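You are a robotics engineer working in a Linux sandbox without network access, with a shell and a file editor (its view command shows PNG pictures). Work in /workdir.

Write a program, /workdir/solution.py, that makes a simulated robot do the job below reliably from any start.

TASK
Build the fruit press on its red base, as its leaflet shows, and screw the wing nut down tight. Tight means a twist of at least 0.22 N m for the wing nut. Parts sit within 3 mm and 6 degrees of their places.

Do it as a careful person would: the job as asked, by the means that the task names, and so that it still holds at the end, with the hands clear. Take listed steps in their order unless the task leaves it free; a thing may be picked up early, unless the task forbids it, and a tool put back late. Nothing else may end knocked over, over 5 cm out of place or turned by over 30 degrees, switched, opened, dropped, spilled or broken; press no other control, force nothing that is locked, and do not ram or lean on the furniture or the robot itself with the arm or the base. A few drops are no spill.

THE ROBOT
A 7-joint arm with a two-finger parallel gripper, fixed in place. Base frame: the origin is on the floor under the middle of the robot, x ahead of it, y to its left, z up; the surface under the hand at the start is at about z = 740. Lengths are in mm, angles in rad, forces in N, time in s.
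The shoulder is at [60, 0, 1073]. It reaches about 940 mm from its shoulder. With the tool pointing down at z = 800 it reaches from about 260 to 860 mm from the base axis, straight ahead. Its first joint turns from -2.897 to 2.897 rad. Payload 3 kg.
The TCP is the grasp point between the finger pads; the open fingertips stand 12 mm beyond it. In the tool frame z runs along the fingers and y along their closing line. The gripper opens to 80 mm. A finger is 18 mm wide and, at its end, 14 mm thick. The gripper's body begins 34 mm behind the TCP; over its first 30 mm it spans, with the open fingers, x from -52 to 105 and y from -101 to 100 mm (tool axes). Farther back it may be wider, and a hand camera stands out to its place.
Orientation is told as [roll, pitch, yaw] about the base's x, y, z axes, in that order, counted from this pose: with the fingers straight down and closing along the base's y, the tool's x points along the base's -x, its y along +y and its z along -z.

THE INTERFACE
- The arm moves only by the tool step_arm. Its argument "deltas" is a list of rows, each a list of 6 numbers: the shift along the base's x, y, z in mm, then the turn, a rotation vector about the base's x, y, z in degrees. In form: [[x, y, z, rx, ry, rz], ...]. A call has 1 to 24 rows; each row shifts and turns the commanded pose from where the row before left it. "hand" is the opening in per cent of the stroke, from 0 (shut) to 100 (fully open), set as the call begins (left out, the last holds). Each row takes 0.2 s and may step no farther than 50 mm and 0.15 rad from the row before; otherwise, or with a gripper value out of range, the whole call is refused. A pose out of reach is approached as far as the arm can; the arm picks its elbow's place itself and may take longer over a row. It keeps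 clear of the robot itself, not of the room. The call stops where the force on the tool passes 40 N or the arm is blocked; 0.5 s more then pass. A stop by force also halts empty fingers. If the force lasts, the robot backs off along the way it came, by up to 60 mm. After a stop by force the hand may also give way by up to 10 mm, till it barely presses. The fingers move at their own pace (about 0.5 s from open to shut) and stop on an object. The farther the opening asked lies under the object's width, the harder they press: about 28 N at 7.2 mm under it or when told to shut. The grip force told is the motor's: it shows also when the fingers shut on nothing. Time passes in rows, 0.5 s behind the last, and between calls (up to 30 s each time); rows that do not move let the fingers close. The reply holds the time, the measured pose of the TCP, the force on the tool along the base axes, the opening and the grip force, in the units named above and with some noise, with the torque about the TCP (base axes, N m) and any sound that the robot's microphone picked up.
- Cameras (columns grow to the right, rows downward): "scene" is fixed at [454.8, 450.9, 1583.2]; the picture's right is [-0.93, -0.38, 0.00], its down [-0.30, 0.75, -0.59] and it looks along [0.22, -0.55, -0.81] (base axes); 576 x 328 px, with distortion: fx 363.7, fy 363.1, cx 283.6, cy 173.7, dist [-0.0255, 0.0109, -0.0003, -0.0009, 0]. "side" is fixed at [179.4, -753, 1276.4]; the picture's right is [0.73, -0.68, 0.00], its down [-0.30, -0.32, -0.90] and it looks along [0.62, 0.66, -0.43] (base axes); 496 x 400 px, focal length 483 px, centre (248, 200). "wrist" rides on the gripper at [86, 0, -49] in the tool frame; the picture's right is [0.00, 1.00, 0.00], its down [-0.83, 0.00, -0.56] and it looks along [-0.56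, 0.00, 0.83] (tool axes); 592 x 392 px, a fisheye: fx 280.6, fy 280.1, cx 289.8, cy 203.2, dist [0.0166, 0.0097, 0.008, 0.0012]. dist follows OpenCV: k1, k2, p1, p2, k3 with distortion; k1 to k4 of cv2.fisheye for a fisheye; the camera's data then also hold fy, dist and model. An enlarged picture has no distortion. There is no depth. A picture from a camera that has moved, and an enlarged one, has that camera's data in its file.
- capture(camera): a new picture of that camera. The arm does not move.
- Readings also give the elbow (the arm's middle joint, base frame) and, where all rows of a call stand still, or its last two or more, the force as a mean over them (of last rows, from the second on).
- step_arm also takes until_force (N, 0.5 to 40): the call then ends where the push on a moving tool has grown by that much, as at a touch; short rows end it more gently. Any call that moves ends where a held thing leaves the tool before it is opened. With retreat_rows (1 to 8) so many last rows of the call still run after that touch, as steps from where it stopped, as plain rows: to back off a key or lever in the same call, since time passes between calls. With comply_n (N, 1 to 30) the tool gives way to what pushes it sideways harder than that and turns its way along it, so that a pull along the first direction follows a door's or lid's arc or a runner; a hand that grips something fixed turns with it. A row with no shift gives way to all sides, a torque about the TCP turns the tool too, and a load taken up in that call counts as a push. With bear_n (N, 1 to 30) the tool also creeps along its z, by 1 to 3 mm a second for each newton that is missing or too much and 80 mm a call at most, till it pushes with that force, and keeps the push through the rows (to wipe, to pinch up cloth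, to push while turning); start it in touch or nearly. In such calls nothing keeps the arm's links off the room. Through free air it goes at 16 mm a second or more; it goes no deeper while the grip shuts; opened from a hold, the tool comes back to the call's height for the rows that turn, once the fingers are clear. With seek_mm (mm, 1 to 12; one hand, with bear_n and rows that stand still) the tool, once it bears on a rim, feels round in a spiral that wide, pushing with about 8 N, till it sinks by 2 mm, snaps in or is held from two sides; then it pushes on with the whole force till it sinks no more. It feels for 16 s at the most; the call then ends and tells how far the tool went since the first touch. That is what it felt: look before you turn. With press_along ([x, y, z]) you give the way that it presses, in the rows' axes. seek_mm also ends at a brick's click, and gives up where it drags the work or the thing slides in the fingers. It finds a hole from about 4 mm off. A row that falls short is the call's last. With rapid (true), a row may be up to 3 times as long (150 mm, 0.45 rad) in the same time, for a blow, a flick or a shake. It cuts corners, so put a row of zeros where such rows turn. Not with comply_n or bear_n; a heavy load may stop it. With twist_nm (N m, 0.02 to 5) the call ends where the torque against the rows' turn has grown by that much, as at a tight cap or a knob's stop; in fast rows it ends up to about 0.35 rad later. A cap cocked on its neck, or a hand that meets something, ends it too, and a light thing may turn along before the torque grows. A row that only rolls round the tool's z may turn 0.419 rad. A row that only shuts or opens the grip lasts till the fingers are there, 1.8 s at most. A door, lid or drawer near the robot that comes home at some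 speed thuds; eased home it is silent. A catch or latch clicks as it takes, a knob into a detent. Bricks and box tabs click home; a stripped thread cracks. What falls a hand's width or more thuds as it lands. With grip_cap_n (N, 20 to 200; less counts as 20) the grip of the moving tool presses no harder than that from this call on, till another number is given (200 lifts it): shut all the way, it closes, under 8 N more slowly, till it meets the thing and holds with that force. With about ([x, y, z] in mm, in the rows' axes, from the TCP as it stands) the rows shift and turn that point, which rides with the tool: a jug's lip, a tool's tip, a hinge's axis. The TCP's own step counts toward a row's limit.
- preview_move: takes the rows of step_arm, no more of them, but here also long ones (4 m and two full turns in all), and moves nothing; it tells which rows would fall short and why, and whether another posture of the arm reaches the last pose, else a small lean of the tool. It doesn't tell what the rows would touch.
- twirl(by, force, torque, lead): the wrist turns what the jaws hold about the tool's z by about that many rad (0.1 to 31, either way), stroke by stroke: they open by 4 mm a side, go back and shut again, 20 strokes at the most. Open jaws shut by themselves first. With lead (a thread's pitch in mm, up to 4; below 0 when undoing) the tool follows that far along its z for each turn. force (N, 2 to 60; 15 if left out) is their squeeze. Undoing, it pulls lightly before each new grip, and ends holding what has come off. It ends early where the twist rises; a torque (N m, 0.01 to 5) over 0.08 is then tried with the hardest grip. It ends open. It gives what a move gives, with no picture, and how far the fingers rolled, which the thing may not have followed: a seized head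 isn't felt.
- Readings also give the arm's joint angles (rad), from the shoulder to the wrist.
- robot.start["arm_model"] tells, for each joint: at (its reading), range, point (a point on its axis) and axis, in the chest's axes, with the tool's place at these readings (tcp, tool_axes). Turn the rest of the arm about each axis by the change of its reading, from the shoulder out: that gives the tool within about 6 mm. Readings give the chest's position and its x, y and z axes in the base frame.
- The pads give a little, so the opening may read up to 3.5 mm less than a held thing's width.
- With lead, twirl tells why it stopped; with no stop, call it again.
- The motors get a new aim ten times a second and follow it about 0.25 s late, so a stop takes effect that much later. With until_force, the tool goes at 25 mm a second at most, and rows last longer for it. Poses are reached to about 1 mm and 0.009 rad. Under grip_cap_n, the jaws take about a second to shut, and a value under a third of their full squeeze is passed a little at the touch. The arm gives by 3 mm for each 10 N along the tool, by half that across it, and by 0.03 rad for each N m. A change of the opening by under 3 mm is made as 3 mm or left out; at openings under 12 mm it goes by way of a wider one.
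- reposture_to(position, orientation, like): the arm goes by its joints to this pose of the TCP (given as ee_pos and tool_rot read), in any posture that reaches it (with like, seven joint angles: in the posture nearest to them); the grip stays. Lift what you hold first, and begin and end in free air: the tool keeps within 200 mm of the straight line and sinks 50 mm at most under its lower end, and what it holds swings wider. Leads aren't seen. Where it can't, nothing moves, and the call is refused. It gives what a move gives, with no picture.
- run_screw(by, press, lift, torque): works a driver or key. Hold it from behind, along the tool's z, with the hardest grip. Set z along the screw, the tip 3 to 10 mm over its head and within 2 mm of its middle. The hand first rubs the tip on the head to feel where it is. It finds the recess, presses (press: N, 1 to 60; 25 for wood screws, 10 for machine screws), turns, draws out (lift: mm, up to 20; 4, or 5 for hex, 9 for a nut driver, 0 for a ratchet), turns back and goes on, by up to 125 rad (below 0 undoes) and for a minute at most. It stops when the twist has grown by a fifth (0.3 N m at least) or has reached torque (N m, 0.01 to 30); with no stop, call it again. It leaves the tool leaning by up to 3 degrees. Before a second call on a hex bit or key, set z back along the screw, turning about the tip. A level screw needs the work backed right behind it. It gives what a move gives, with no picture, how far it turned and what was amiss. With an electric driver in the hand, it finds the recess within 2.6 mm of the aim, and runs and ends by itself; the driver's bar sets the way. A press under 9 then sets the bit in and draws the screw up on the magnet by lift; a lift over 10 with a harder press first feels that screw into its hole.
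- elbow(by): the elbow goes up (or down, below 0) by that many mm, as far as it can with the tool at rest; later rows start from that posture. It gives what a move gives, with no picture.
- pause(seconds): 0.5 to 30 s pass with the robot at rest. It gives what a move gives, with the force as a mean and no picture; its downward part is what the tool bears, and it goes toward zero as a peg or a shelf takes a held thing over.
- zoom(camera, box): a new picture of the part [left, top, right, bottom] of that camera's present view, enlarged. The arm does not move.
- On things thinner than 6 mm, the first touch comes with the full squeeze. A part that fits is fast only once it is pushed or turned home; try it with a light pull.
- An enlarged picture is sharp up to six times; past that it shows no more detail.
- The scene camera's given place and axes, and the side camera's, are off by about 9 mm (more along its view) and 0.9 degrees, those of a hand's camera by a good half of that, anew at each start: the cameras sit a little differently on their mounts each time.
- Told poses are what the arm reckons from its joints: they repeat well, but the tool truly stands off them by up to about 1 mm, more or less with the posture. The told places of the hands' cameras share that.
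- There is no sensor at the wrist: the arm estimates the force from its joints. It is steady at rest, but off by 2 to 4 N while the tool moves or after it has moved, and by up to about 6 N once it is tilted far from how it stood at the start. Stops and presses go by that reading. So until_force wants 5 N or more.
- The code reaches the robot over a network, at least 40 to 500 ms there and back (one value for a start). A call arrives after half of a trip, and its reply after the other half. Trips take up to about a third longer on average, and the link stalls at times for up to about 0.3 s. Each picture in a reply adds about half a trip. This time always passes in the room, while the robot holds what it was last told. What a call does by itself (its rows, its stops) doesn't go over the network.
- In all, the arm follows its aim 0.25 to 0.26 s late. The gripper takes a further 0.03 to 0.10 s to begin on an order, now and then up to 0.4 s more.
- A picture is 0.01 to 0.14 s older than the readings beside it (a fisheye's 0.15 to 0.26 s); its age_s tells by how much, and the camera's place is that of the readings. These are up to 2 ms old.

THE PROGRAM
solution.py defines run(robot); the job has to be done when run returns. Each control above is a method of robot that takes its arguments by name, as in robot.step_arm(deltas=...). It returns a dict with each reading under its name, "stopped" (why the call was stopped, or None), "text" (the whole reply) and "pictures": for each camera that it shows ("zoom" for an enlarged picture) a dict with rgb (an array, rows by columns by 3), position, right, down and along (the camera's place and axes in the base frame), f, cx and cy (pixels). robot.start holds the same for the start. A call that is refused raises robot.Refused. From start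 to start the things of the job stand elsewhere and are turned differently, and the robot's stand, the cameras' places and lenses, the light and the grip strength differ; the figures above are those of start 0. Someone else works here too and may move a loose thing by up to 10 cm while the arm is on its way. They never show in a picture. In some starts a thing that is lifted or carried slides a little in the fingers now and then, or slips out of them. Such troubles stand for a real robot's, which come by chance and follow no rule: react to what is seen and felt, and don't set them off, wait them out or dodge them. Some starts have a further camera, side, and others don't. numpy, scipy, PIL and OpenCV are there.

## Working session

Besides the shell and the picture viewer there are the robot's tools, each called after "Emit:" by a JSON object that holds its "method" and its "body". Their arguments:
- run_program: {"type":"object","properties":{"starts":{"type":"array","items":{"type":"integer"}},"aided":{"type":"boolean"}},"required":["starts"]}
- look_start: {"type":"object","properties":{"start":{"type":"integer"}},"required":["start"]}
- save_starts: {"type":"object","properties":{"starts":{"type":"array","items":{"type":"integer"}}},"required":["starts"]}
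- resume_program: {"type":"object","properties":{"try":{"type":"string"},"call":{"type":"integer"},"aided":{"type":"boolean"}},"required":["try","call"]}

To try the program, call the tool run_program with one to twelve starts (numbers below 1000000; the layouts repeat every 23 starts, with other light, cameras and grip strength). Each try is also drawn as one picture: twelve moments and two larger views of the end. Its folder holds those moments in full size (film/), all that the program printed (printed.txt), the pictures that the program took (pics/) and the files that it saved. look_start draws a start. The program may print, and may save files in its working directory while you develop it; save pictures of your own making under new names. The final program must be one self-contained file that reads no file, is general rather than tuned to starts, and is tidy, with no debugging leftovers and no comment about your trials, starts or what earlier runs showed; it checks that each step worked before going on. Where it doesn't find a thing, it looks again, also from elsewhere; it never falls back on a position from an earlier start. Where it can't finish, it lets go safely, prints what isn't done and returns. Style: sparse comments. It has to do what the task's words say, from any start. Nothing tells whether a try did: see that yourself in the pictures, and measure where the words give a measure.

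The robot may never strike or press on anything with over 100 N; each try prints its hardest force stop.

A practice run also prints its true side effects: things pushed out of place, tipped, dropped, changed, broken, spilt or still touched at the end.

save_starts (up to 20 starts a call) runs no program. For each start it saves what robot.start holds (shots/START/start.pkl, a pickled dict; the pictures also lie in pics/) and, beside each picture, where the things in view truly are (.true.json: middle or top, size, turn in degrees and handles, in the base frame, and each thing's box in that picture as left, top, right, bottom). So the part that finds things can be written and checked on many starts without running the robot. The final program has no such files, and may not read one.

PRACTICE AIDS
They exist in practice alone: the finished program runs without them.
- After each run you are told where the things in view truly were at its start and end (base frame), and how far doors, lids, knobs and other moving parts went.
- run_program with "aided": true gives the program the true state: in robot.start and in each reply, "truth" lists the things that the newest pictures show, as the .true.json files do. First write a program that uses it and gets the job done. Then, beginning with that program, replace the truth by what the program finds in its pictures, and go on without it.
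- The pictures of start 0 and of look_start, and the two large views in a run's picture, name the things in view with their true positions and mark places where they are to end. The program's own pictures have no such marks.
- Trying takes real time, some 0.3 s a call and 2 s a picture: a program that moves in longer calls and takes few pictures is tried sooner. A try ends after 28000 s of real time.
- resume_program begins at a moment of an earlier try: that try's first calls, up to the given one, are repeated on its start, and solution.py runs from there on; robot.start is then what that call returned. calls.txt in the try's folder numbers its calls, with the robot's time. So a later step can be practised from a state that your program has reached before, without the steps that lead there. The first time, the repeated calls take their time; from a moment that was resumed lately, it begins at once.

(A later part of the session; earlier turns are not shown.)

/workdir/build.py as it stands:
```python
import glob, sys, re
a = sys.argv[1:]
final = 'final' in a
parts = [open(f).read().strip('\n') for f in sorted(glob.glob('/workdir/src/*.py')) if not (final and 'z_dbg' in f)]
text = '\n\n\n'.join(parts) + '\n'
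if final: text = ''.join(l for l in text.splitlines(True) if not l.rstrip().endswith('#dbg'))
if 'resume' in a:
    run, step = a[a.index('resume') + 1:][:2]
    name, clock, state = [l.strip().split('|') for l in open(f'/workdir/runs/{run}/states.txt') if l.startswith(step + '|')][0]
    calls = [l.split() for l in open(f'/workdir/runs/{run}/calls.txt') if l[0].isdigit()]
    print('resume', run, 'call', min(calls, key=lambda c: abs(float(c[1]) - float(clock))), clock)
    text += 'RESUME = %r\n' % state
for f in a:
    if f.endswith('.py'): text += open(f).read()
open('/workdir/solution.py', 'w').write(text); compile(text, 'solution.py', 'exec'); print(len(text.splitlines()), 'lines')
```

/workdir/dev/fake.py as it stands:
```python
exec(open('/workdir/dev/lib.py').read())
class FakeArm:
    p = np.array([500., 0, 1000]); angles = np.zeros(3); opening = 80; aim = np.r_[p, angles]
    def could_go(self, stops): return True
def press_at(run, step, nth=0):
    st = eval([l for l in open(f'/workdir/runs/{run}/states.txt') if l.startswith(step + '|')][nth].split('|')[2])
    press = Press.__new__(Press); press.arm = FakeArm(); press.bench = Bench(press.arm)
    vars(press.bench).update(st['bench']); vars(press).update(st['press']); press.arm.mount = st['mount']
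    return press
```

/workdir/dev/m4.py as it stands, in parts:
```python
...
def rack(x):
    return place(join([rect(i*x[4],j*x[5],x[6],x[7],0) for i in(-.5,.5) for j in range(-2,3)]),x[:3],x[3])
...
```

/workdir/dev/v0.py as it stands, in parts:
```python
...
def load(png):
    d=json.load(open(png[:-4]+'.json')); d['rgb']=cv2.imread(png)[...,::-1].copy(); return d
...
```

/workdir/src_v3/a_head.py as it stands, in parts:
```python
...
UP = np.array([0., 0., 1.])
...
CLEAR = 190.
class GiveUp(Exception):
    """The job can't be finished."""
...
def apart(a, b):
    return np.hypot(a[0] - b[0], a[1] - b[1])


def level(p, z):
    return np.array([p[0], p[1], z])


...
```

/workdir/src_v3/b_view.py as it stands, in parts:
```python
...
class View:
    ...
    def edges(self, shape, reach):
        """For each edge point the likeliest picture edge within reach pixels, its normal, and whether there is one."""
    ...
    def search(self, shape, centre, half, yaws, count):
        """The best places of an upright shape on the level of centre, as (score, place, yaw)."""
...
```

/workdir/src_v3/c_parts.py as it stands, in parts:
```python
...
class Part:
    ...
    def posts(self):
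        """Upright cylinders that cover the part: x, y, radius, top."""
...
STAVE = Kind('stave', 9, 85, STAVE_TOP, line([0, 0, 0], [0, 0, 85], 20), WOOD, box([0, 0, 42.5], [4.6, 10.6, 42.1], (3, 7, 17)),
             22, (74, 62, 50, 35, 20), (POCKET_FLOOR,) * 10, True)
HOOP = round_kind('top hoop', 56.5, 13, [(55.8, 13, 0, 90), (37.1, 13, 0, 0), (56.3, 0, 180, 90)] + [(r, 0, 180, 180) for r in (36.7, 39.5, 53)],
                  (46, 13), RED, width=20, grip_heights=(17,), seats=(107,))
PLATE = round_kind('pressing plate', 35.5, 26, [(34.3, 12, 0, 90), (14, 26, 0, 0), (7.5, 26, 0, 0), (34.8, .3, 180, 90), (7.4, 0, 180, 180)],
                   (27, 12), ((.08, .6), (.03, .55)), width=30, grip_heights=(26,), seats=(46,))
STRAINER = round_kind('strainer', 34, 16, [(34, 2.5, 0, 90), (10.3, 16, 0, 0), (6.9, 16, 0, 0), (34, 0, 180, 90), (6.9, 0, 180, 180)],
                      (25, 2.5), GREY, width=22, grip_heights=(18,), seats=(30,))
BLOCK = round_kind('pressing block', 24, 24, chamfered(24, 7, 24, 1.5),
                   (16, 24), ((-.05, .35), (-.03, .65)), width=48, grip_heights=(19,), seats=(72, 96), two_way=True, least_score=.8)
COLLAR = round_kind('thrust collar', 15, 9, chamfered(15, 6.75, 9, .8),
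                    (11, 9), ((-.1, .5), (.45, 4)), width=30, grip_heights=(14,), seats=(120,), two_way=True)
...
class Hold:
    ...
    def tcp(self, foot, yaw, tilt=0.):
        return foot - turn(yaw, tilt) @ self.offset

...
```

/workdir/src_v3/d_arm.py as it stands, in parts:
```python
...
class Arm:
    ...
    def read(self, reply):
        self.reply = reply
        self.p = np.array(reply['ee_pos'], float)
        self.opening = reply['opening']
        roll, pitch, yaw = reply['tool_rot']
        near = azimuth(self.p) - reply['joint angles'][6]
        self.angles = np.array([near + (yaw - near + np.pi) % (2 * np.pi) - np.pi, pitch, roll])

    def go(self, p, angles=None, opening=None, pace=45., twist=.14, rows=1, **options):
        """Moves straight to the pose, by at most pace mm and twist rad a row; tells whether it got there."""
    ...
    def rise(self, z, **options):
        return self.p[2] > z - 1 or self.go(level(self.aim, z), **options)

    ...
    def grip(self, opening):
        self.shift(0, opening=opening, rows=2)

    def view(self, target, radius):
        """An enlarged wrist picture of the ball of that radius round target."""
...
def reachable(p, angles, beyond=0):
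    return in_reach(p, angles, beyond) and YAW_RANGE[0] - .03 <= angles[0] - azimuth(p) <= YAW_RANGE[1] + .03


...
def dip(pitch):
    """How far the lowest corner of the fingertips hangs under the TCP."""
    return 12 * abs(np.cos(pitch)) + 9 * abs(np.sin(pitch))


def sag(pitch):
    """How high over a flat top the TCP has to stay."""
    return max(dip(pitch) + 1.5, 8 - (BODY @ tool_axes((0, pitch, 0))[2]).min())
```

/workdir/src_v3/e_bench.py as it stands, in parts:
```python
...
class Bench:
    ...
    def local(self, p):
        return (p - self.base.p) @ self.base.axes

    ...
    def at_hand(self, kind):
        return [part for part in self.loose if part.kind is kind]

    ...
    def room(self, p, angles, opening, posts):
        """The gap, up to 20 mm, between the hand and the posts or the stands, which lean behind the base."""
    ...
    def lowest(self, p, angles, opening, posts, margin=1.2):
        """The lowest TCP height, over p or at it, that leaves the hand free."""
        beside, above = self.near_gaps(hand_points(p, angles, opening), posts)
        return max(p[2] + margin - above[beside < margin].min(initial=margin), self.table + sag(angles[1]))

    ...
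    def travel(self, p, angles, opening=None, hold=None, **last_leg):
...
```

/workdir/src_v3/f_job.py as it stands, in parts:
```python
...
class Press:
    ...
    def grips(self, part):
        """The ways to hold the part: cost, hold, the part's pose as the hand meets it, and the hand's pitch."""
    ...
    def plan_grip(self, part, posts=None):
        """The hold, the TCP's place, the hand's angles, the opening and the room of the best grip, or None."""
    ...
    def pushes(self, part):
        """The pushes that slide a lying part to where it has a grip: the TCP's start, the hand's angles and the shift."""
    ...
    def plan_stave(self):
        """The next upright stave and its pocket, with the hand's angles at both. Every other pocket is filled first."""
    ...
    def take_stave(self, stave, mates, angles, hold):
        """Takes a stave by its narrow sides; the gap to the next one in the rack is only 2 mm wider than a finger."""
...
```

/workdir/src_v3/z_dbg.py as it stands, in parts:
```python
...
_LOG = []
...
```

View /workdir/runs/039_start13/film.png

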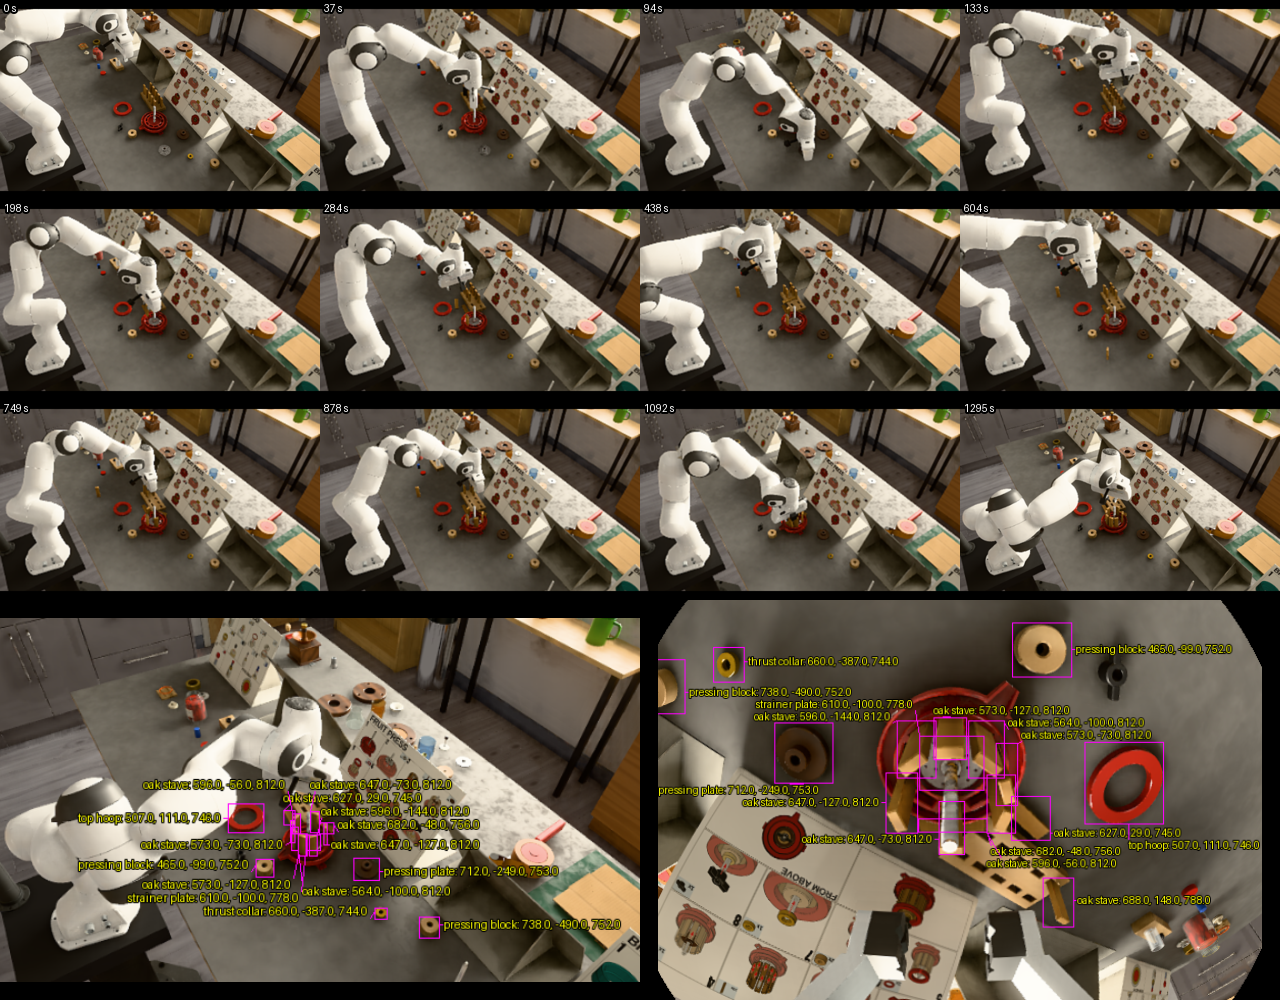

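```bash
cd /workdir && grep -E "DROP|MISSED|found|set down|down at|grip (top|press)|seat (top|press)|release|held|touched" runs/039_start14/log.txt | grep -v -E "stock|^--|heard|slipped"| awk '/DROP stave 10/{f=1} f' | cut -c1-150 | head -44; python3 - <<'E'
import glob,re
for f in sorted(glob.glob('/workdir/runs/0[23]*/moves.txt')):
    if 'DROP' in open(f.replace('moves','log')).read(): continue
    L=open(f).read().split('\n'); t0=None
    for l in L:
        if "{'hand': 0.0}" in l: t0=float(l.split()[0]); z0=l.split('-> [')[1].split(']')[0].split()
        if 'left the tool' in l and t0:
            z=l.split('-> [')[1].split(']')[0].split()
            print(f.split('/')[3], round(float(l.split()[0])-t0,1), [round(float(a)-float(b)) for a,b in zip(z,z0)], end=' | ')
E
```

```text
[483 3207] DROP stave 10 [ 46.05  -0.33 202.57]
[515 3408] found stave [ 756.27 -101.1   768.59] -0.007765908103116281 0.0 0.0 0.6292490652387221
[515 3408] grip pressing plate 0.2 [  0.   0. -26.] 0.0 [ 623.49 -191.22  765.23] [0.25 0.   0.  ] 46 17.86
[516 3420] DROP pressing plate [  0.35  -0.23 208.07]
[517 3435] seat pressing plate 0.27
[518 3439] seat pressing plate 0.26
[519 3444] seat pressing plate 0.25
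[527 3517] found pressing plate [ 622.46 -192.14  739.23] 2.2525974092993017 0.0 0.0 0.8314069467819379
[527 3517] grip pressing plate 0.2 [  0.   0. -26.] 0.0 [ 622.46 -192.14  765.23] [0.16 0.   0.  ] 46 16.48
[529 3549] held pressing plate [0.04 0.   0.4 ] -0.1 deg 0.89
[529 3549] release [ 709.9 -100.8  868.6] 58.8 of 59.0
[530 3564] seat pressing plate 0.55
[530 3564] grip top hoop 0.0 [  0.   46.5 -17. ] 0.0 [673.11 256.5  756.23] [0.51 0.   0.  ] 36 20.0
[531 3569] DROP top hoop [-36.55 355.87 204.17]
[539 3645] found top hoop [648.36 294.31 739.23] -5.09422958381133 0.0 0.0 0.7644502996382782
[539 3645] grip top hoop 0.0 [ -0.   46.5 -17. ] 0.0 [666.62 251.55 756.23] [0.4 0.  0. ] 36 20.0
[540 3681] DROP top hoop [ -7.05 -46.23 191.87]
[541 3698] seat top hoop 0.97
[541 3698] found top hoop [ 709.75 -100.27  846.23] 0.0 0.0 0.0 0.0
[541 3698] grip pressing block 0.0 [  0.   0. -19.] 0.0 [ 487.14 -171.88  758.23] [-0.26  0.    0.  ] 64 20.0
[542 3703] DROP pressing block 1 [  0.25   0.47 203.47]
[543 3720] seat pressing block 0.09
[544 3724] seat pressing block 0.12
[545 3729] seat pressing block 0.15
[553 3795] found pressing block [ 671.81 -110.62  859.73] 4.634560155507267 0.0 0.0 0.7716271345318522
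[553 3795] grip pressing block 0.0 [  0.   0. -19.] 0.0 [587.79 -87.38 758.23] [-0.26  0.    0.  ] 64 10.23
[555 3847] held pressing block [-0.77  0.    0.49] -0.1 deg 0.94
[555 3847] release [ 711.6 -100.3  890.8] 28.6 of 47.0
[556 3859] seat pressing block 0.08
[557 3863] seat pressing block 0.08
[558 3869] seat pressing block 0.1
[558 3869] MISSED pressing block 1 it does not show in its place
[559 3872] seat pressing block 0.09
[560 3876] seat pressing block 0.08
[561 3882] seat pressing block 0.11
[569 3955] found pressing block [711.06 -99.85 877.06] -1.4620383195447633 0.0 0.0 0.7463687763933885
[569 3955] grip pressing block 1.5 [  0.   0. -19.] 0.0 [ 671.81 -110.62  878.73] [-0.08  0.    0.  ] 64 7.51
[570 3994] MISSED pressing block 1 it is not where it was seen
[571 3998] seat pressing block 0.08
[572 4002] seat pressing block 0.09
[573 4008] seat pressing block 0.11
[637 4586] found pressing block [ 666.32 -113.03  866.24] 0.2536477747718112 0.7000693088868046 1.6609532105997624 0.6695045584268516
[637 4586] grip pressing block 0.1 [  0.   0. -19.] 0.0 [711.06 -99.85 896.06] [0.11 0.   0.  ] 64 9.77
[639 4608] held pressing block [-1.67  0.    0.49] -2.0 deg 0.65
020_start0 1.8 [0, 0, 24] | 021_start2 4.9 [-12, -68, 178] | 023_start8 6.2 [-74, -314, 178] | 028_start8 3.6 [0, 0, 172] | 028_start8 3.0 [0, 0, 47] | 029_start0 5.4 [-9, -32, 175] | 031_start16 4.9 [-44, 110, 191] | 034_start15 2.9 [-1, 1, 42] | 034_start15 4.5 [-1, 0, 174] | 034_start22 5.5 [-39, -122, 176] | 034_start22 1.9 [0, 0, 43] | 035_start18 6.5 [-213, 150, 131] | 035_start20 2.3 [0, 0, 43] | 037_start42 3.6 [0, 0, 97] | 037_start42 4.2 [0, -1, 175] | 037_start42 4.3 [0, 1, 172] | 038_start29 7.3 [-6, -85, 176] | 038_start29 3.1 [0, 0, 42] | 038_start31 6.9 [-21, -174, 176] | 038_start31 3.6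 [0, 0, 161] | 038_start32 2.1 [0, 0, 43] | 038_start34 2.1 [0, 0, 42] | 038_start34 3.1 [0, -1, 173] | 038_start34 5.3 [48, 154, 185] | 
```

```bash
cd /workdir && cat > /tmp/t12.py <<'E'
exec(open('/workdir/dev/fake.py').read())
for run, step, nth in (('039_start12', 'stave 5', -1), ('039_start12', 'stave 10', -1), ('039_start13', 'stave 8', -1)):
    press = press_at(run, step, nth)
    b = press.bench
    print(run, step, 'rack', b.local(b.rack.p), b.rack.yaw, 'posts', len(b.base_posts), 'placed', len(b.placed))
    for part in b.at_hand(STAVE):
        print(' stave', b.local(part.middle), round(part.yaw,2), round(part.tilt,2), round(part.spin,2))
        if part.tilt or len(b.at_hand(STAVE)) < 4:
            t = time.time()
            print('  grip', press.plan_grip(part) is not None)
            movable = [o for o in b.loose + b.placed if o in b.loose or o.kind is STAVE]
            g = press.plan_grip(part, b.posts(skip=movable)); print('  grip w/o movables', g is not None)
            if g:
                for o in movable:
                    if o is not part and b.room(*g[1:4], np.array(o.posts())) < 2: print('   in the way', o.kind.name, b.local(o.p), press.plan_grip(o) is not None)
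            print('  push', next(press.pushes(part), None), time.time() - t)
    print(press.plan_stave() is not None, press.failed_grips)
E
python3 /tmp/t12.py; grep -c "preview" runs/039_start12/log.txt; grep "preview" runs/039_start12/log.txt | tail -5 | cut -c1-250;  grep "preview" runs/039_start13/log.txt | tail -5 | cut -c1-250
```

```text
039_start12 stave 5 rack [101.59  98.08   0.  ] 0.20236214253863566 posts 6 placed 5
 stave [ 71.43 130.68  48.2 ] 0.2 0.0 0.0
 stave [ 63.8  167.91  48.2 ] 0.2 0.0 0.0
 stave [124.12 102.7   48.2 ] 0.2 0.0 0.0
 stave [116.49 139.92  48.2 ] 0.2 0.0 0.0
 stave [108.86 177.15  48.2 ] 0.2 0.0 0.0
 stave [126.87 -25.97   4.8 ] 0.03 1.56 -3.08
  grip False
  grip w/o movables False
  push None 4.40838623046875
stave [730.92 130.79 745.41] [0.2 0.  0. ] pocket 0.63 0.63
True []
039_start12 stave 10 rack [101.59  98.08   0.  ] 0.20236214253863566 posts 6 placed 10
 stave [126.87 -25.97   4.8 ] 0.03 1.56 -3.08
  grip False
  grip w/o movables False
  push None 4.181405305862427
False []
039_start13 stave 8 rack [ 92.53 169.82   0.  ] 3.040811129637949 posts 8 placed 8
 stave [ 16.25 129.08   5.47] -1.71 1.56 0.04
  grip False
  grip w/o movables False
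  push None 11.393653631210327
 stave [72.01 52.25 16.57] 2.39 1.36 2.89
  grip False
  grip w/o movables False
  push None 7.319176197052002
 stave [ 16.8  129.74  13.43] 1.44 1.56 -0.11
  grip False
  grip w/o movables False
  push None 9.339054346084595
False []
0
[44 310] preview would fall short: row 15 (row 15: joint 7 at its end (1 is at the shoulder); short by 0.0 mm and 0.07 rad; another posture of the arm reaches the last pose)
[44 310] preview would fall short: row 15, 16, 17, 18, 19, 20, 21 (row 15: the arm would meet the robot's body; short by 0.0 mm and 0.122 rad; another posture of the arm reaches the last pose)
[123 1167] preview would fall short: row 21 (row 21: joint 5 at its end (1 is at the shoulder); short by 28.0 mm and 0.0 rad; no clear posture reaches the last pose from here; it does with the tool turned by [-0.122, 0.07, -0.227] rad about the base 
[123 1167] preview would fall short: row 21 (row 21: joint 5 at its end (1 is at the shoulder); short by 37.0 mm and 0.0 rad; no clear posture reaches the last pose from here; it does with the tool turned by [-0.122, 0.087, -0.227] rad about the base
[123 1167] preview would fall short: row 21 (row 21: joint 5 at its end (1 is at the shoulder); short by 5.0 mm and 0.0 rad; no clear posture reaches the last pose from here; it does with the tool turned by [-0.087, 0.105, -0.227] rad about the base 
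```

```bash
cd /workdir && cat > /tmp/t12.py <<'E'
exec(open('/workdir/dev/fake.py').read())
def why(press, part, top=8):
    b = press.bench
    movable = [o for o in b.loose + b.placed if o in b.loose or o.kind is STAVE]
    posts = b.posts(skip=movable); out = []
    for cost, hold, pose, pitch in press.grips(part):
        p, angles = hold.tcp(pose.p, pose.yaw, pose.tilt), (pose.yaw, pitch, 0.)
        if not reachable(p, angles, 10): continue
        op = hold.width + 8
        raised = level(p, b.lowest(p, angles, op, posts, 1.5))
        q = level(p, max(p[2], b.table + sag(pitch)))
        out.append((round(min(b.room(q, angles, op, posts), 9),1), round(b.room(q, angles, op, np.zeros((0,4))),1), round(b.room(q, angles, op, np.array(b.base_posts)),1), round(raised[2]-p[2],1), round(cost), np.round(angles,2), b.local(p).round(0), round(hold.pitch,2), reachable(level(p, b.table + CLEAR), angles)))
    for o in sorted(out, key=lambda o: -o[0])[:top]: print('  ', *o)
press = press_at('039_start12', 'stave 10', -1); why(press, press.bench.at_hand(STAVE)[0])
press = press_at('039_start13', 'stave 8', -1); press.bench.loose.remove(press.bench.at_hand(STAVE)[2])
for s in press.bench.at_hand(STAVE): print(press.bench.local(s.middle), press.plan_grip(s) is not None); why(press, s)
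E
python3 /tmp/t12.py
```

```text
   1.0 9.7 9.7 18.7 41 [0.29 0.   0.  ] [132. -27.   5.] -1.56 True
   1.0 20.0 11.5 18.8 41 [-0.23  0.    0.  ] [122. -27.   5.] 1.58 True
   0.6 2.4 2.4 19.5 42 [0.29 0.1  0.  ] [133. -26.   5.] -1.46 True
   0.5 16.1 2.4 27.7 42 [ 0.29 -0.1   0.  ] [132. -26.   5.] -1.66 True
   0.1 1.1 1.1 18.5 30 [0.03 0.   0.  ] [143. -25.   5.] -1.56 True
   0.1 1.4 1.4 19.3 32 [ 0.03 -0.1   0.  ] [151. -25.   5.] 1.48 True
   0.0 8.4 3.2 19.4 32 [ 0.03 -0.1   0.  ] [144. -25.   5.] -1.66 True
   0.0 13.1 13.1 18.7 30 [0.03 0.   0.  ] [131. -26.   5.] -1.56 True
[ 16.25 129.08   5.47] False
   0.7 20.0 3.8 29.8 24 [1.43 1.1  0.  ] [ 21. 163.   5.] -0.48 True
   0.7 20.0 4.5 29.7 24 [1.43 1.1  0.  ] [ 19. 151.   5.] -0.48 True
   0.7 20.0 20.0 29.8 35 [1.7 1.1 0. ] [ 20. 163.   5.] -0.48 True
   0.7 20.0 20.0 29.7 35 [1.7 1.1 0. ] [ 19. 151.   5.] -0.48 True
   -1.4 20.0 20.0 31.1 28 [-1.45 -0.6   0.  ] [ 17. 139.   5.] 0.98 True
   -2.4 20.0 20.0 31.2 28 [-1.45 -0.6   0.  ] [ 19. 151.   5.] 0.98 True
   -2.9 20.0 20.0 31.3 28 [-1.45 -0.6   0.  ] [ 20. 162.   5.] 0.98 True
   -3.5 20.0 20.0 30.6 32 [1.7  0.95 0.  ] [ 20. 163.   5.] -0.63 True
[72.01 52.25 16.57] False
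   -8.0 4.8 -8.0 46.3 48 [-0.49  0.45  0.  ] [94. 31. 10.] -1.34 True
   -8.1 20.0 -8.1 46.8 44 [-0.49  0.2   0.  ] [92. 32. 11.] -1.59 True
   -8.2 14.6 -8.2 46.7 46 [-0.49  0.3   0.  ] [93. 32. 11.] -1.49 True
   -8.5 20.0 -8.5 47.2 43 [-0.49  0.1   0.  ] [93. 32. 10.] -1.69 True
   -9.0 20.0 -9.0 47.5 41 [-0.49  0.    0.  ] [94. 31. 10.] -1.79 True
   -9.0 -3.3 -9.0 47.5 42 [2.65 0.   0.  ] [94. 31. 10.] 1.79 True
   -9.3 20.0 -9.3 47.0 44 [-0.49  0.2   0.  ] [90. 36. 11.] 1.56 True
   -9.6 -9.6 -9.6 48.2 50 [-0.49  0.6   0.  ] [95. 31. 10.] -1.19 True
```

```bash
cd /workdir && cat > dev/x_drag.py <<'E'


def where(press, part):
    press.arm.rise(press.bench.table + 120)
    press.arm.view(part.middle, 150)
    t = min((t for t in _LOG[-1]['truth'] if part.kind.name.split()[-1] in t['name']), key=lambda t: apart(t['centre'], part.middle))
    return np.array(t['centre'], float), t.get('turn')


def drag(press, part, point, angles, shift, force):
    arm, bench = press.arm, press.bench
    before = where(press, part)
    top = point + UP * (dip(angles[1]) + 6)
    bench.travel(top + UP * 20, angles, 0)
    arm.go(top)
    arm.shift(-UP * 12, pace=2, until_force=5)
    z = arm.p[2] - point[2] - dip(angles[1])
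    arm.shift(shift, pace=4, bear_n=force, press_along=[0, 0, -1])
    f = arm.reply['contact_force']
    arm.shift(UP * 20)
    after = where(press, part)
    print(part.kind.name, np.round(angles, 2), 'touch', round(z, 1), force, f, 'asked', np.round(shift), 'went', after[0] - before[0], before[1], after[1])
    part.p = part.p + after[0] - before[0]


def experiment(press):
    arm, bench = press.arm, press.bench
    stave, mates, angles, hold, pocket, yaw = press.plan_stave()
    press.take_stave(stave, mates, angles, hold)
    p = np.array([480., 80, bench.table + 30])
    bench.travel(p + UP * 100, (0, 0, 0), hold=press.hold)
    arm.go(level(p, bench.table + 76)); arm.shift(np.array([0, 0, -3.]), until_force=6); arm.grip(40); press.hold = None
    arm.shift(np.array([30., 0, 60])); arm.grip(0); arm.shift(np.array([0, 0, -60])); arm.shift(np.array([-60., 0, 0]))
    arm.rise(bench.table + 200)
    part = bench.search(STAVE, p)
    print(part.middle, part.yaw, part.tilt, part.spin)
    for pitch, yaw, shift, force in (0, 0, [0, 40, 0], 5), (0, 0, [30, 0, 0], 10), (.45, 0, [0, -40, 0], 5), (-.3, 1., [-30, 0, 0], 5), (.45, 0, [30, 0, 0], 5):
        drag(press, part, level(part.middle, part.edges[:, 2].max()), (yaw, pitch, 0), np.array(shift, float), force)
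    for kind in COLLAR, BLOCK, PLATE, STRAINER, HOOP:
        for part in bench.at_hand(kind)[:1]:
            drag(press, part, part.p + UP * kind.height + [-46 * (kind is HOOP), 0, 0], (0, 0, 0), np.array([-25., 0, 0]), 5)
    raise GiveUp('experiment')
E
python3 build.py resume 034_start12 strainer dev/x_drag.py; python3 - <<'E'
import json,glob
print(json.load(open(glob.glob('/workdir/shots/12/pics/*.true.json')[0]))['things'][0])
E
```

```text
resume 034_start12 call ['83', '92.8', 's', 'step_arm'] 92.8
1675 lines
{'name': 'oak stave', 'centre': [724.0, 168.0, 788.0], 'size': [10.0, 22.0, 85.0], 'yaw': -168.0, 'tilt': 0, 'foot_top_z': [746.0, 831.0], 'box': [171, 282, 185, 304]}
```

```bash
cd /workdir && sed -i "s/t.get('turn')/t.get('yaw')/" dev/x_drag.py && python3 build.py resume 034_start12 strainer dev/x_drag.py
```

```text
resume 034_start12 call ['83', '92.8', 's', 'step_arm'] 92.8
1675 lines
```

Emit:
{"method": "resume_program", "body": {"try": "034_start12", "call": 83, "aided": true}}

```text
start 12: the program ran to its end; ended at 133 s after 31 calls; force stops 1, the hardest at 40 N; side effects: none; picture: runs/040_start12/film.png
truly, at the start (base frame, mm): oak stave middle [724.0, 168.0, 788.0], turned -168.0 degrees; oak stave middle [731.0, 131.0, 788.0], turned -168.0 degrees; oak stave middle [739.0, 93.0, 788.0], turned -168.0 degrees; oak stave middle [746.0, 56.0, 788.0], turned -168.0 degrees; oak stave middle [754.0, 19.0, 788.0], turned -168.0 degrees; oak stave middle [769.0, 177.0, 788.0], turned -168.0 degrees; oak stave middle [776.0, 140.0, 788.0], turned -168.0 degrees; oak stave middle [784.0, 102.0, 788.0], turned -168.0 degrees; oak stave middle [792.0, 65.0, 788.0], turned -168.0 degrees; oak stave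 middle [799.0, 28.0, 788.0], turned -168.0 degrees; strainer plate middle [444.0, -74.0, 748.0], turned 47.0 degrees; pressing plate middle [592.0, -238.0, 753.0], turned 121.0 degrees; pressing block middle [706.0, -290.0, 752.0], turned 5.0 degrees; pressing block middle [414.0, -309.0, 752.0], turned -170.0 degrees; thrust collar middle [689.0, -174.0, 744.0], turned 148.0 degrees; top hoop middle [558.0, 331.0, 746.0], turned -26.0 degrees
truly, at the end (base frame, mm): oak stave middle [724.0, 168.0, 788.0], turned -168.0 degrees; oak stave middle [731.0, 131.0, 788.0], turned -168.0 degrees; oak stave middle [739.0, 93.0, 788.0], turned -168.0 degrees; oak stave middle [746.0, 56.0, 788.0], turned -168.0 degrees; oak stave middle [470.0, 101.0, 782.0], turned 13.0 degrees; oak stave middle [769.0, 177.0, 788.0], turned -168.0 degrees; oak stave middle [776.0, 140.0, 788.0], turned -168.0 degrees; oak stave middle [784.0, 102.0, 788.0], turned -168.0 degrees; oak stave middle [792.0, 65.0, 788.0], turned -168.0 degrees; oak stave middle [799.0, 28.0, 788.0], turned -168.0 degrees; strainer plate middle [444.0, -74.0, 748.0], turned 47.0 degrees; pressing plate middle [592.0, -238.0, 753.0], turned 121.0 degrees; pressing block middle [706.0, -290.0, 752.0], turned 5.0 degrees; pressing block middle [414.0, -309.0, 752.0], turned -170.0 degrees; thrust collar middle [689.0, -174.0, 744.0], turned 148.0 degrees; top hoop middle [558.0, 331.0, 746.0], turned -26.0 degrees
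Stopped: the hand ran into something. Not done: strainer, stave 1, stave 2, stave 3, stave 4, stave 5, stave 6, stave 7, stave 8, stave 9, stave 10, pressing plate, top hoop, pressing block 1, pressing block 2, thrust collar, wing nut, tightening the wing nut
```

```bash
cd /workdir && tail -8 runs/040_start12/moves.txt | cut -c1-250; python3 - <<'E'
s=open('/workdir/dev/x_drag.py').read()
a=s.index("    bench.travel(p + UP * 100"); b=s.index("    arm.rise(bench.table + 200)")
s=s[:a]+"    bench.travel(p + UP * 100, (0, 0, 0), hold=press.hold)\n    arm.go(level(p, bench.table + 75), (0, .6, 0)); arm.grip(50); press.hold = None\n"+s[b:]
open('/workdir/dev/x_drag.py','w').write(s)
E
python3 build.py resume 034_start12 strainer dev/x_drag.py
```

```text
122.7 2 [ -0.    0.  -63.4   0.    0.    0. ] {} -> [469.4  99.7 866.6] [ 0.24  0.   -0.  ] F [0.6, 1.1, 0.7] [-0.19, 0.09, 0.01] op 21.3 elb [152.0, 21.9, 1385.0] J [ 0.2   0.04  0.03  2.66 -0.01  0.44  0.01] 
123.6 1 [0. 0. 0. 0. 0. 0.] {} -> [469.4  99.7 866.8] [ 0.24  0.   -0.  ] F [0.6, 1.0, 0.5] [-0.19, 0.09, 0.01] op 21.3 elb [152.0, 22.1, 1385.9] J [ 0.2   0.04  0.03  2.66 -0.01  0.44  0.01] 
124.9 1 [ -0.    0.1 -17.7   0.3  -1.1   0. ] {} -> [469.4  99.7 848.9] [ 0.24 -0.02 -0.  ] F [1.3, 1.1, 0.2] [-0.15, 0.09, -0.02] op 21.3 elb [166.8, 24.9, 1380.0] J [ 0.2   0.09  0.03  2.68 -0.01  0.35  0.01] 
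127.9 10 [ -0.   0. -30.   0.   0.   0.] {'until_force': 7} -> [469.3 100.  819.8] [ 0.24 -0.02 -0.  ] F [2.0, 0.7, 0.8] [-0.17, 0.15, 0.09] op 21.3 elb [195.0, 30.9, 1369.1] J [ 0.21  0.18  0.03  2.66 -0.02  0.27  0.02] ['stopped in row 10: the forc
129.1 2 [0. 0. 0. 0. 0. 0.] {'hand': 36.625} -> [469.3 100.  819.8] [ 0.24 -0.02 -0.  ] F [2.0, 0.7, 0.2] [-0.16, 0.16, 0.09] op 29.3 elb [195.0, 30.9, 1369.1] J [ 0.21  0.18  0.03  2.66 -0.02  0.27  0.02] 
130.4 3 [ 0.  0. 16.  0.  0.  0.] {} -> [469.6 100.  835.7] [ 0.24 -0.02 -0.  ] F [0.8, 2.0, -0.5] [-0.15, 0.07, 0.06] op 29.3 elb [179.7, 27.9, 1375.0] J [ 0.2   0.13  0.03  2.67 -0.02  0.31  0.02] 
131.6 3 [ 0.   0.  93.6  0.   0.   0. ] {} -> [469.2  99.8 929.2] [ 0.24 -0.02 -0.  ] F [1.1, 0.7, -1.6] [-0.22, 0.15, -0.06] op 29.3 elb [95.0, 11.0, 1397.1] J [ 0.2  -0.14  0.04  2.66  0.01  0.6  -0.  ] 
132.6 2 [ 0.  0. 70.  0.  0.  0.] {} -> [469.   99.7 999.1] [ 0.24 -0.03 -0.  ] F [0.8, 0.0, -0.5] [-0.01, 0.09, 0.04] op 29.3 elb [46.9, -0.0, 1399.1] J [ 0.2  -0.3   0.04  2.6   0.01  0.81 -0.01] 
resume 034_start12 call ['83', '92.8', 's', 'step_arm'] 92.8
1674 lines
```

Emit:
{"method": "resume_program", "body": {"try": "034_start12", "call": 83, "aided": true}}

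```text
start 12: the program ran to its end; ended at 281 s after 156 calls; force stops 0; side effects: none; picture: runs/041_start12/film.png
truly, at the start (base frame, mm): oak stave middle [724.0, 168.0, 788.0], turned -168.0 degrees; oak stave middle [731.0, 131.0, 788.0], turned -168.0 degrees; oak stave middle [739.0, 93.0, 788.0], turned -168.0 degrees; oak stave middle [746.0, 56.0, 788.0], turned -168.0 degrees; oak stave middle [754.0, 19.0, 788.0], turned -168.0 degrees; oak stave middle [769.0, 177.0, 788.0], turned -168.0 degrees; oak stave middle [776.0, 140.0, 788.0], turned -168.0 degrees; oak stave middle [784.0, 102.0, 788.0], turned -168.0 degrees; oak stave middle [792.0, 65.0, 788.0], turned -168.0 degrees; oak stave middle [799.0, 28.0, 788.0], turned -168.0 degrees; strainer plate middle [444.0, -74.0, 748.0], turned 47.0 degrees; pressing plate middle [592.0, -238.0, 753.0], turned 121.0 degrees; pressing block middle [706.0, -290.0, 752.0], turned 5.0 degrees; pressing block middle [414.0, -309.0, 752.0], turned -170.0 degrees; thrust collar middle [689.0, -174.0, 744.0], turned 148.0 degrees; top hoop middle [558.0, 331.0, 746.0], turned -26.0 degrees
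truly, at the end (base frame, mm): oak stave middle [724.0, 168.0, 788.0], turned -168.0 degrees; oak stave middle [731.0, 130.0, 788.0], turned -168.0 degrees; oak stave middle [739.0, 93.0, 788.0], turned -168.0 degrees; oak stave middle [746.0, 56.0, 788.0], turned -169.0 degrees; oak stave middle [501.0, 98.0, 745.0], turned 102.0 degrees; oak stave middle [769.0, 177.0, 788.0], turned -168.0 degrees; oak stave middle [776.0, 140.0, 788.0], turned -168.0 degrees; oak stave middle [784.0, 102.0, 788.0], turned -168.0 degrees; oak stave middle [791.0, 65.0, 788.0], turned -168.0 degrees; oak stave middle [799.0, 28.0, 788.0], turned -169.0 degrees; strainer plate middle [435.0, -74.0, 748.0], turned 48.0 degrees; pressing plate middle [571.0, -237.0, 753.0], turned 120.0 degrees; pressing block middle [706.0, -290.0, 752.0], turned 5.0 degrees; pressing block middle [389.0, -309.0, 752.0], turned -170.0 degrees; thrust collar middle [670.0, -174.0, 744.0], turned 148.0 degrees; top hoop middle [541.0, 331.0, 746.0], turned -26.0 degrees
[472.81 100.14 744.02] -3.0100697097312255 1.5585822625505443 -3.1292535426118198
stave [0 0 0] touch 0.7 5 [0.9, -2.3, 5.5] asked [ 0. 40.  0.] went [ 1. 34.  0.] 98.0 24.0
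stave [0 0 0] touch 0.6 10 [-3.3, 1.1, 12.1] asked [30.  0.  0.] went [30.  0.  0.] 24.0 94.0
stave [0.   0.45 0.  ] touch 0.6 5 [1.1, 2.5, 3.9] asked [  0. -40.   0.] went [  1. -36.   0.] 94.0 97.0
stave [ 1.  -0.3  0. ] touch 0.3 5 [3.9, -0.1, 4.9] asked [-30.   0.   0.] went [-29.   0.   0.] 97.0 91.0
stave [0.   0.45 0.  ] touch 0.4 5 [-1.9, 0.4, 4.8] asked [30.  0.  0.] went [25.  0.  0.] 91.0 102.0
thrust collar [0 0 0] touch -0.1 5 [3.9, 0.1, 5.5] asked [-25.   0.   0.] went [-19.   0.   0.] 148.0 148.0
pressing block [0 0 0] touch 0.4 5 [1.6, 2.0, 3.6] asked [-25.   0.   0.] went [-25.   0.   0.] -170.0 -170.0
pressing plate [0 0 0] touch 0.2 5 [4.8, 2.4, 5.4] asked [-25.   0.   0.] went [-21.   1.   0.] 121.0 120.0
strainer [0 0 0] touch 0.6 5 [2.9, 0.5, 6.6] asked [-25.   0.   0.] went [-9.  0.  0.] 47.0 48.0
top hoop [0 0 0] touch 0.2 5 [3.4, 1.0, 4.1] asked [-25.   0.   0.] went [-17.   0.   0.] -26.0 -26.0
Stopped: experiment. Not done: strainer, stave 1, stave 2, stave 3, stave 4, stave 5, stave 6, stave 7, stave 8, stave 9, stave 10, pressing plate, top hoop, pressing block 1, pressing block 2, thrust collar, wing nut, tightening the wing nut
```

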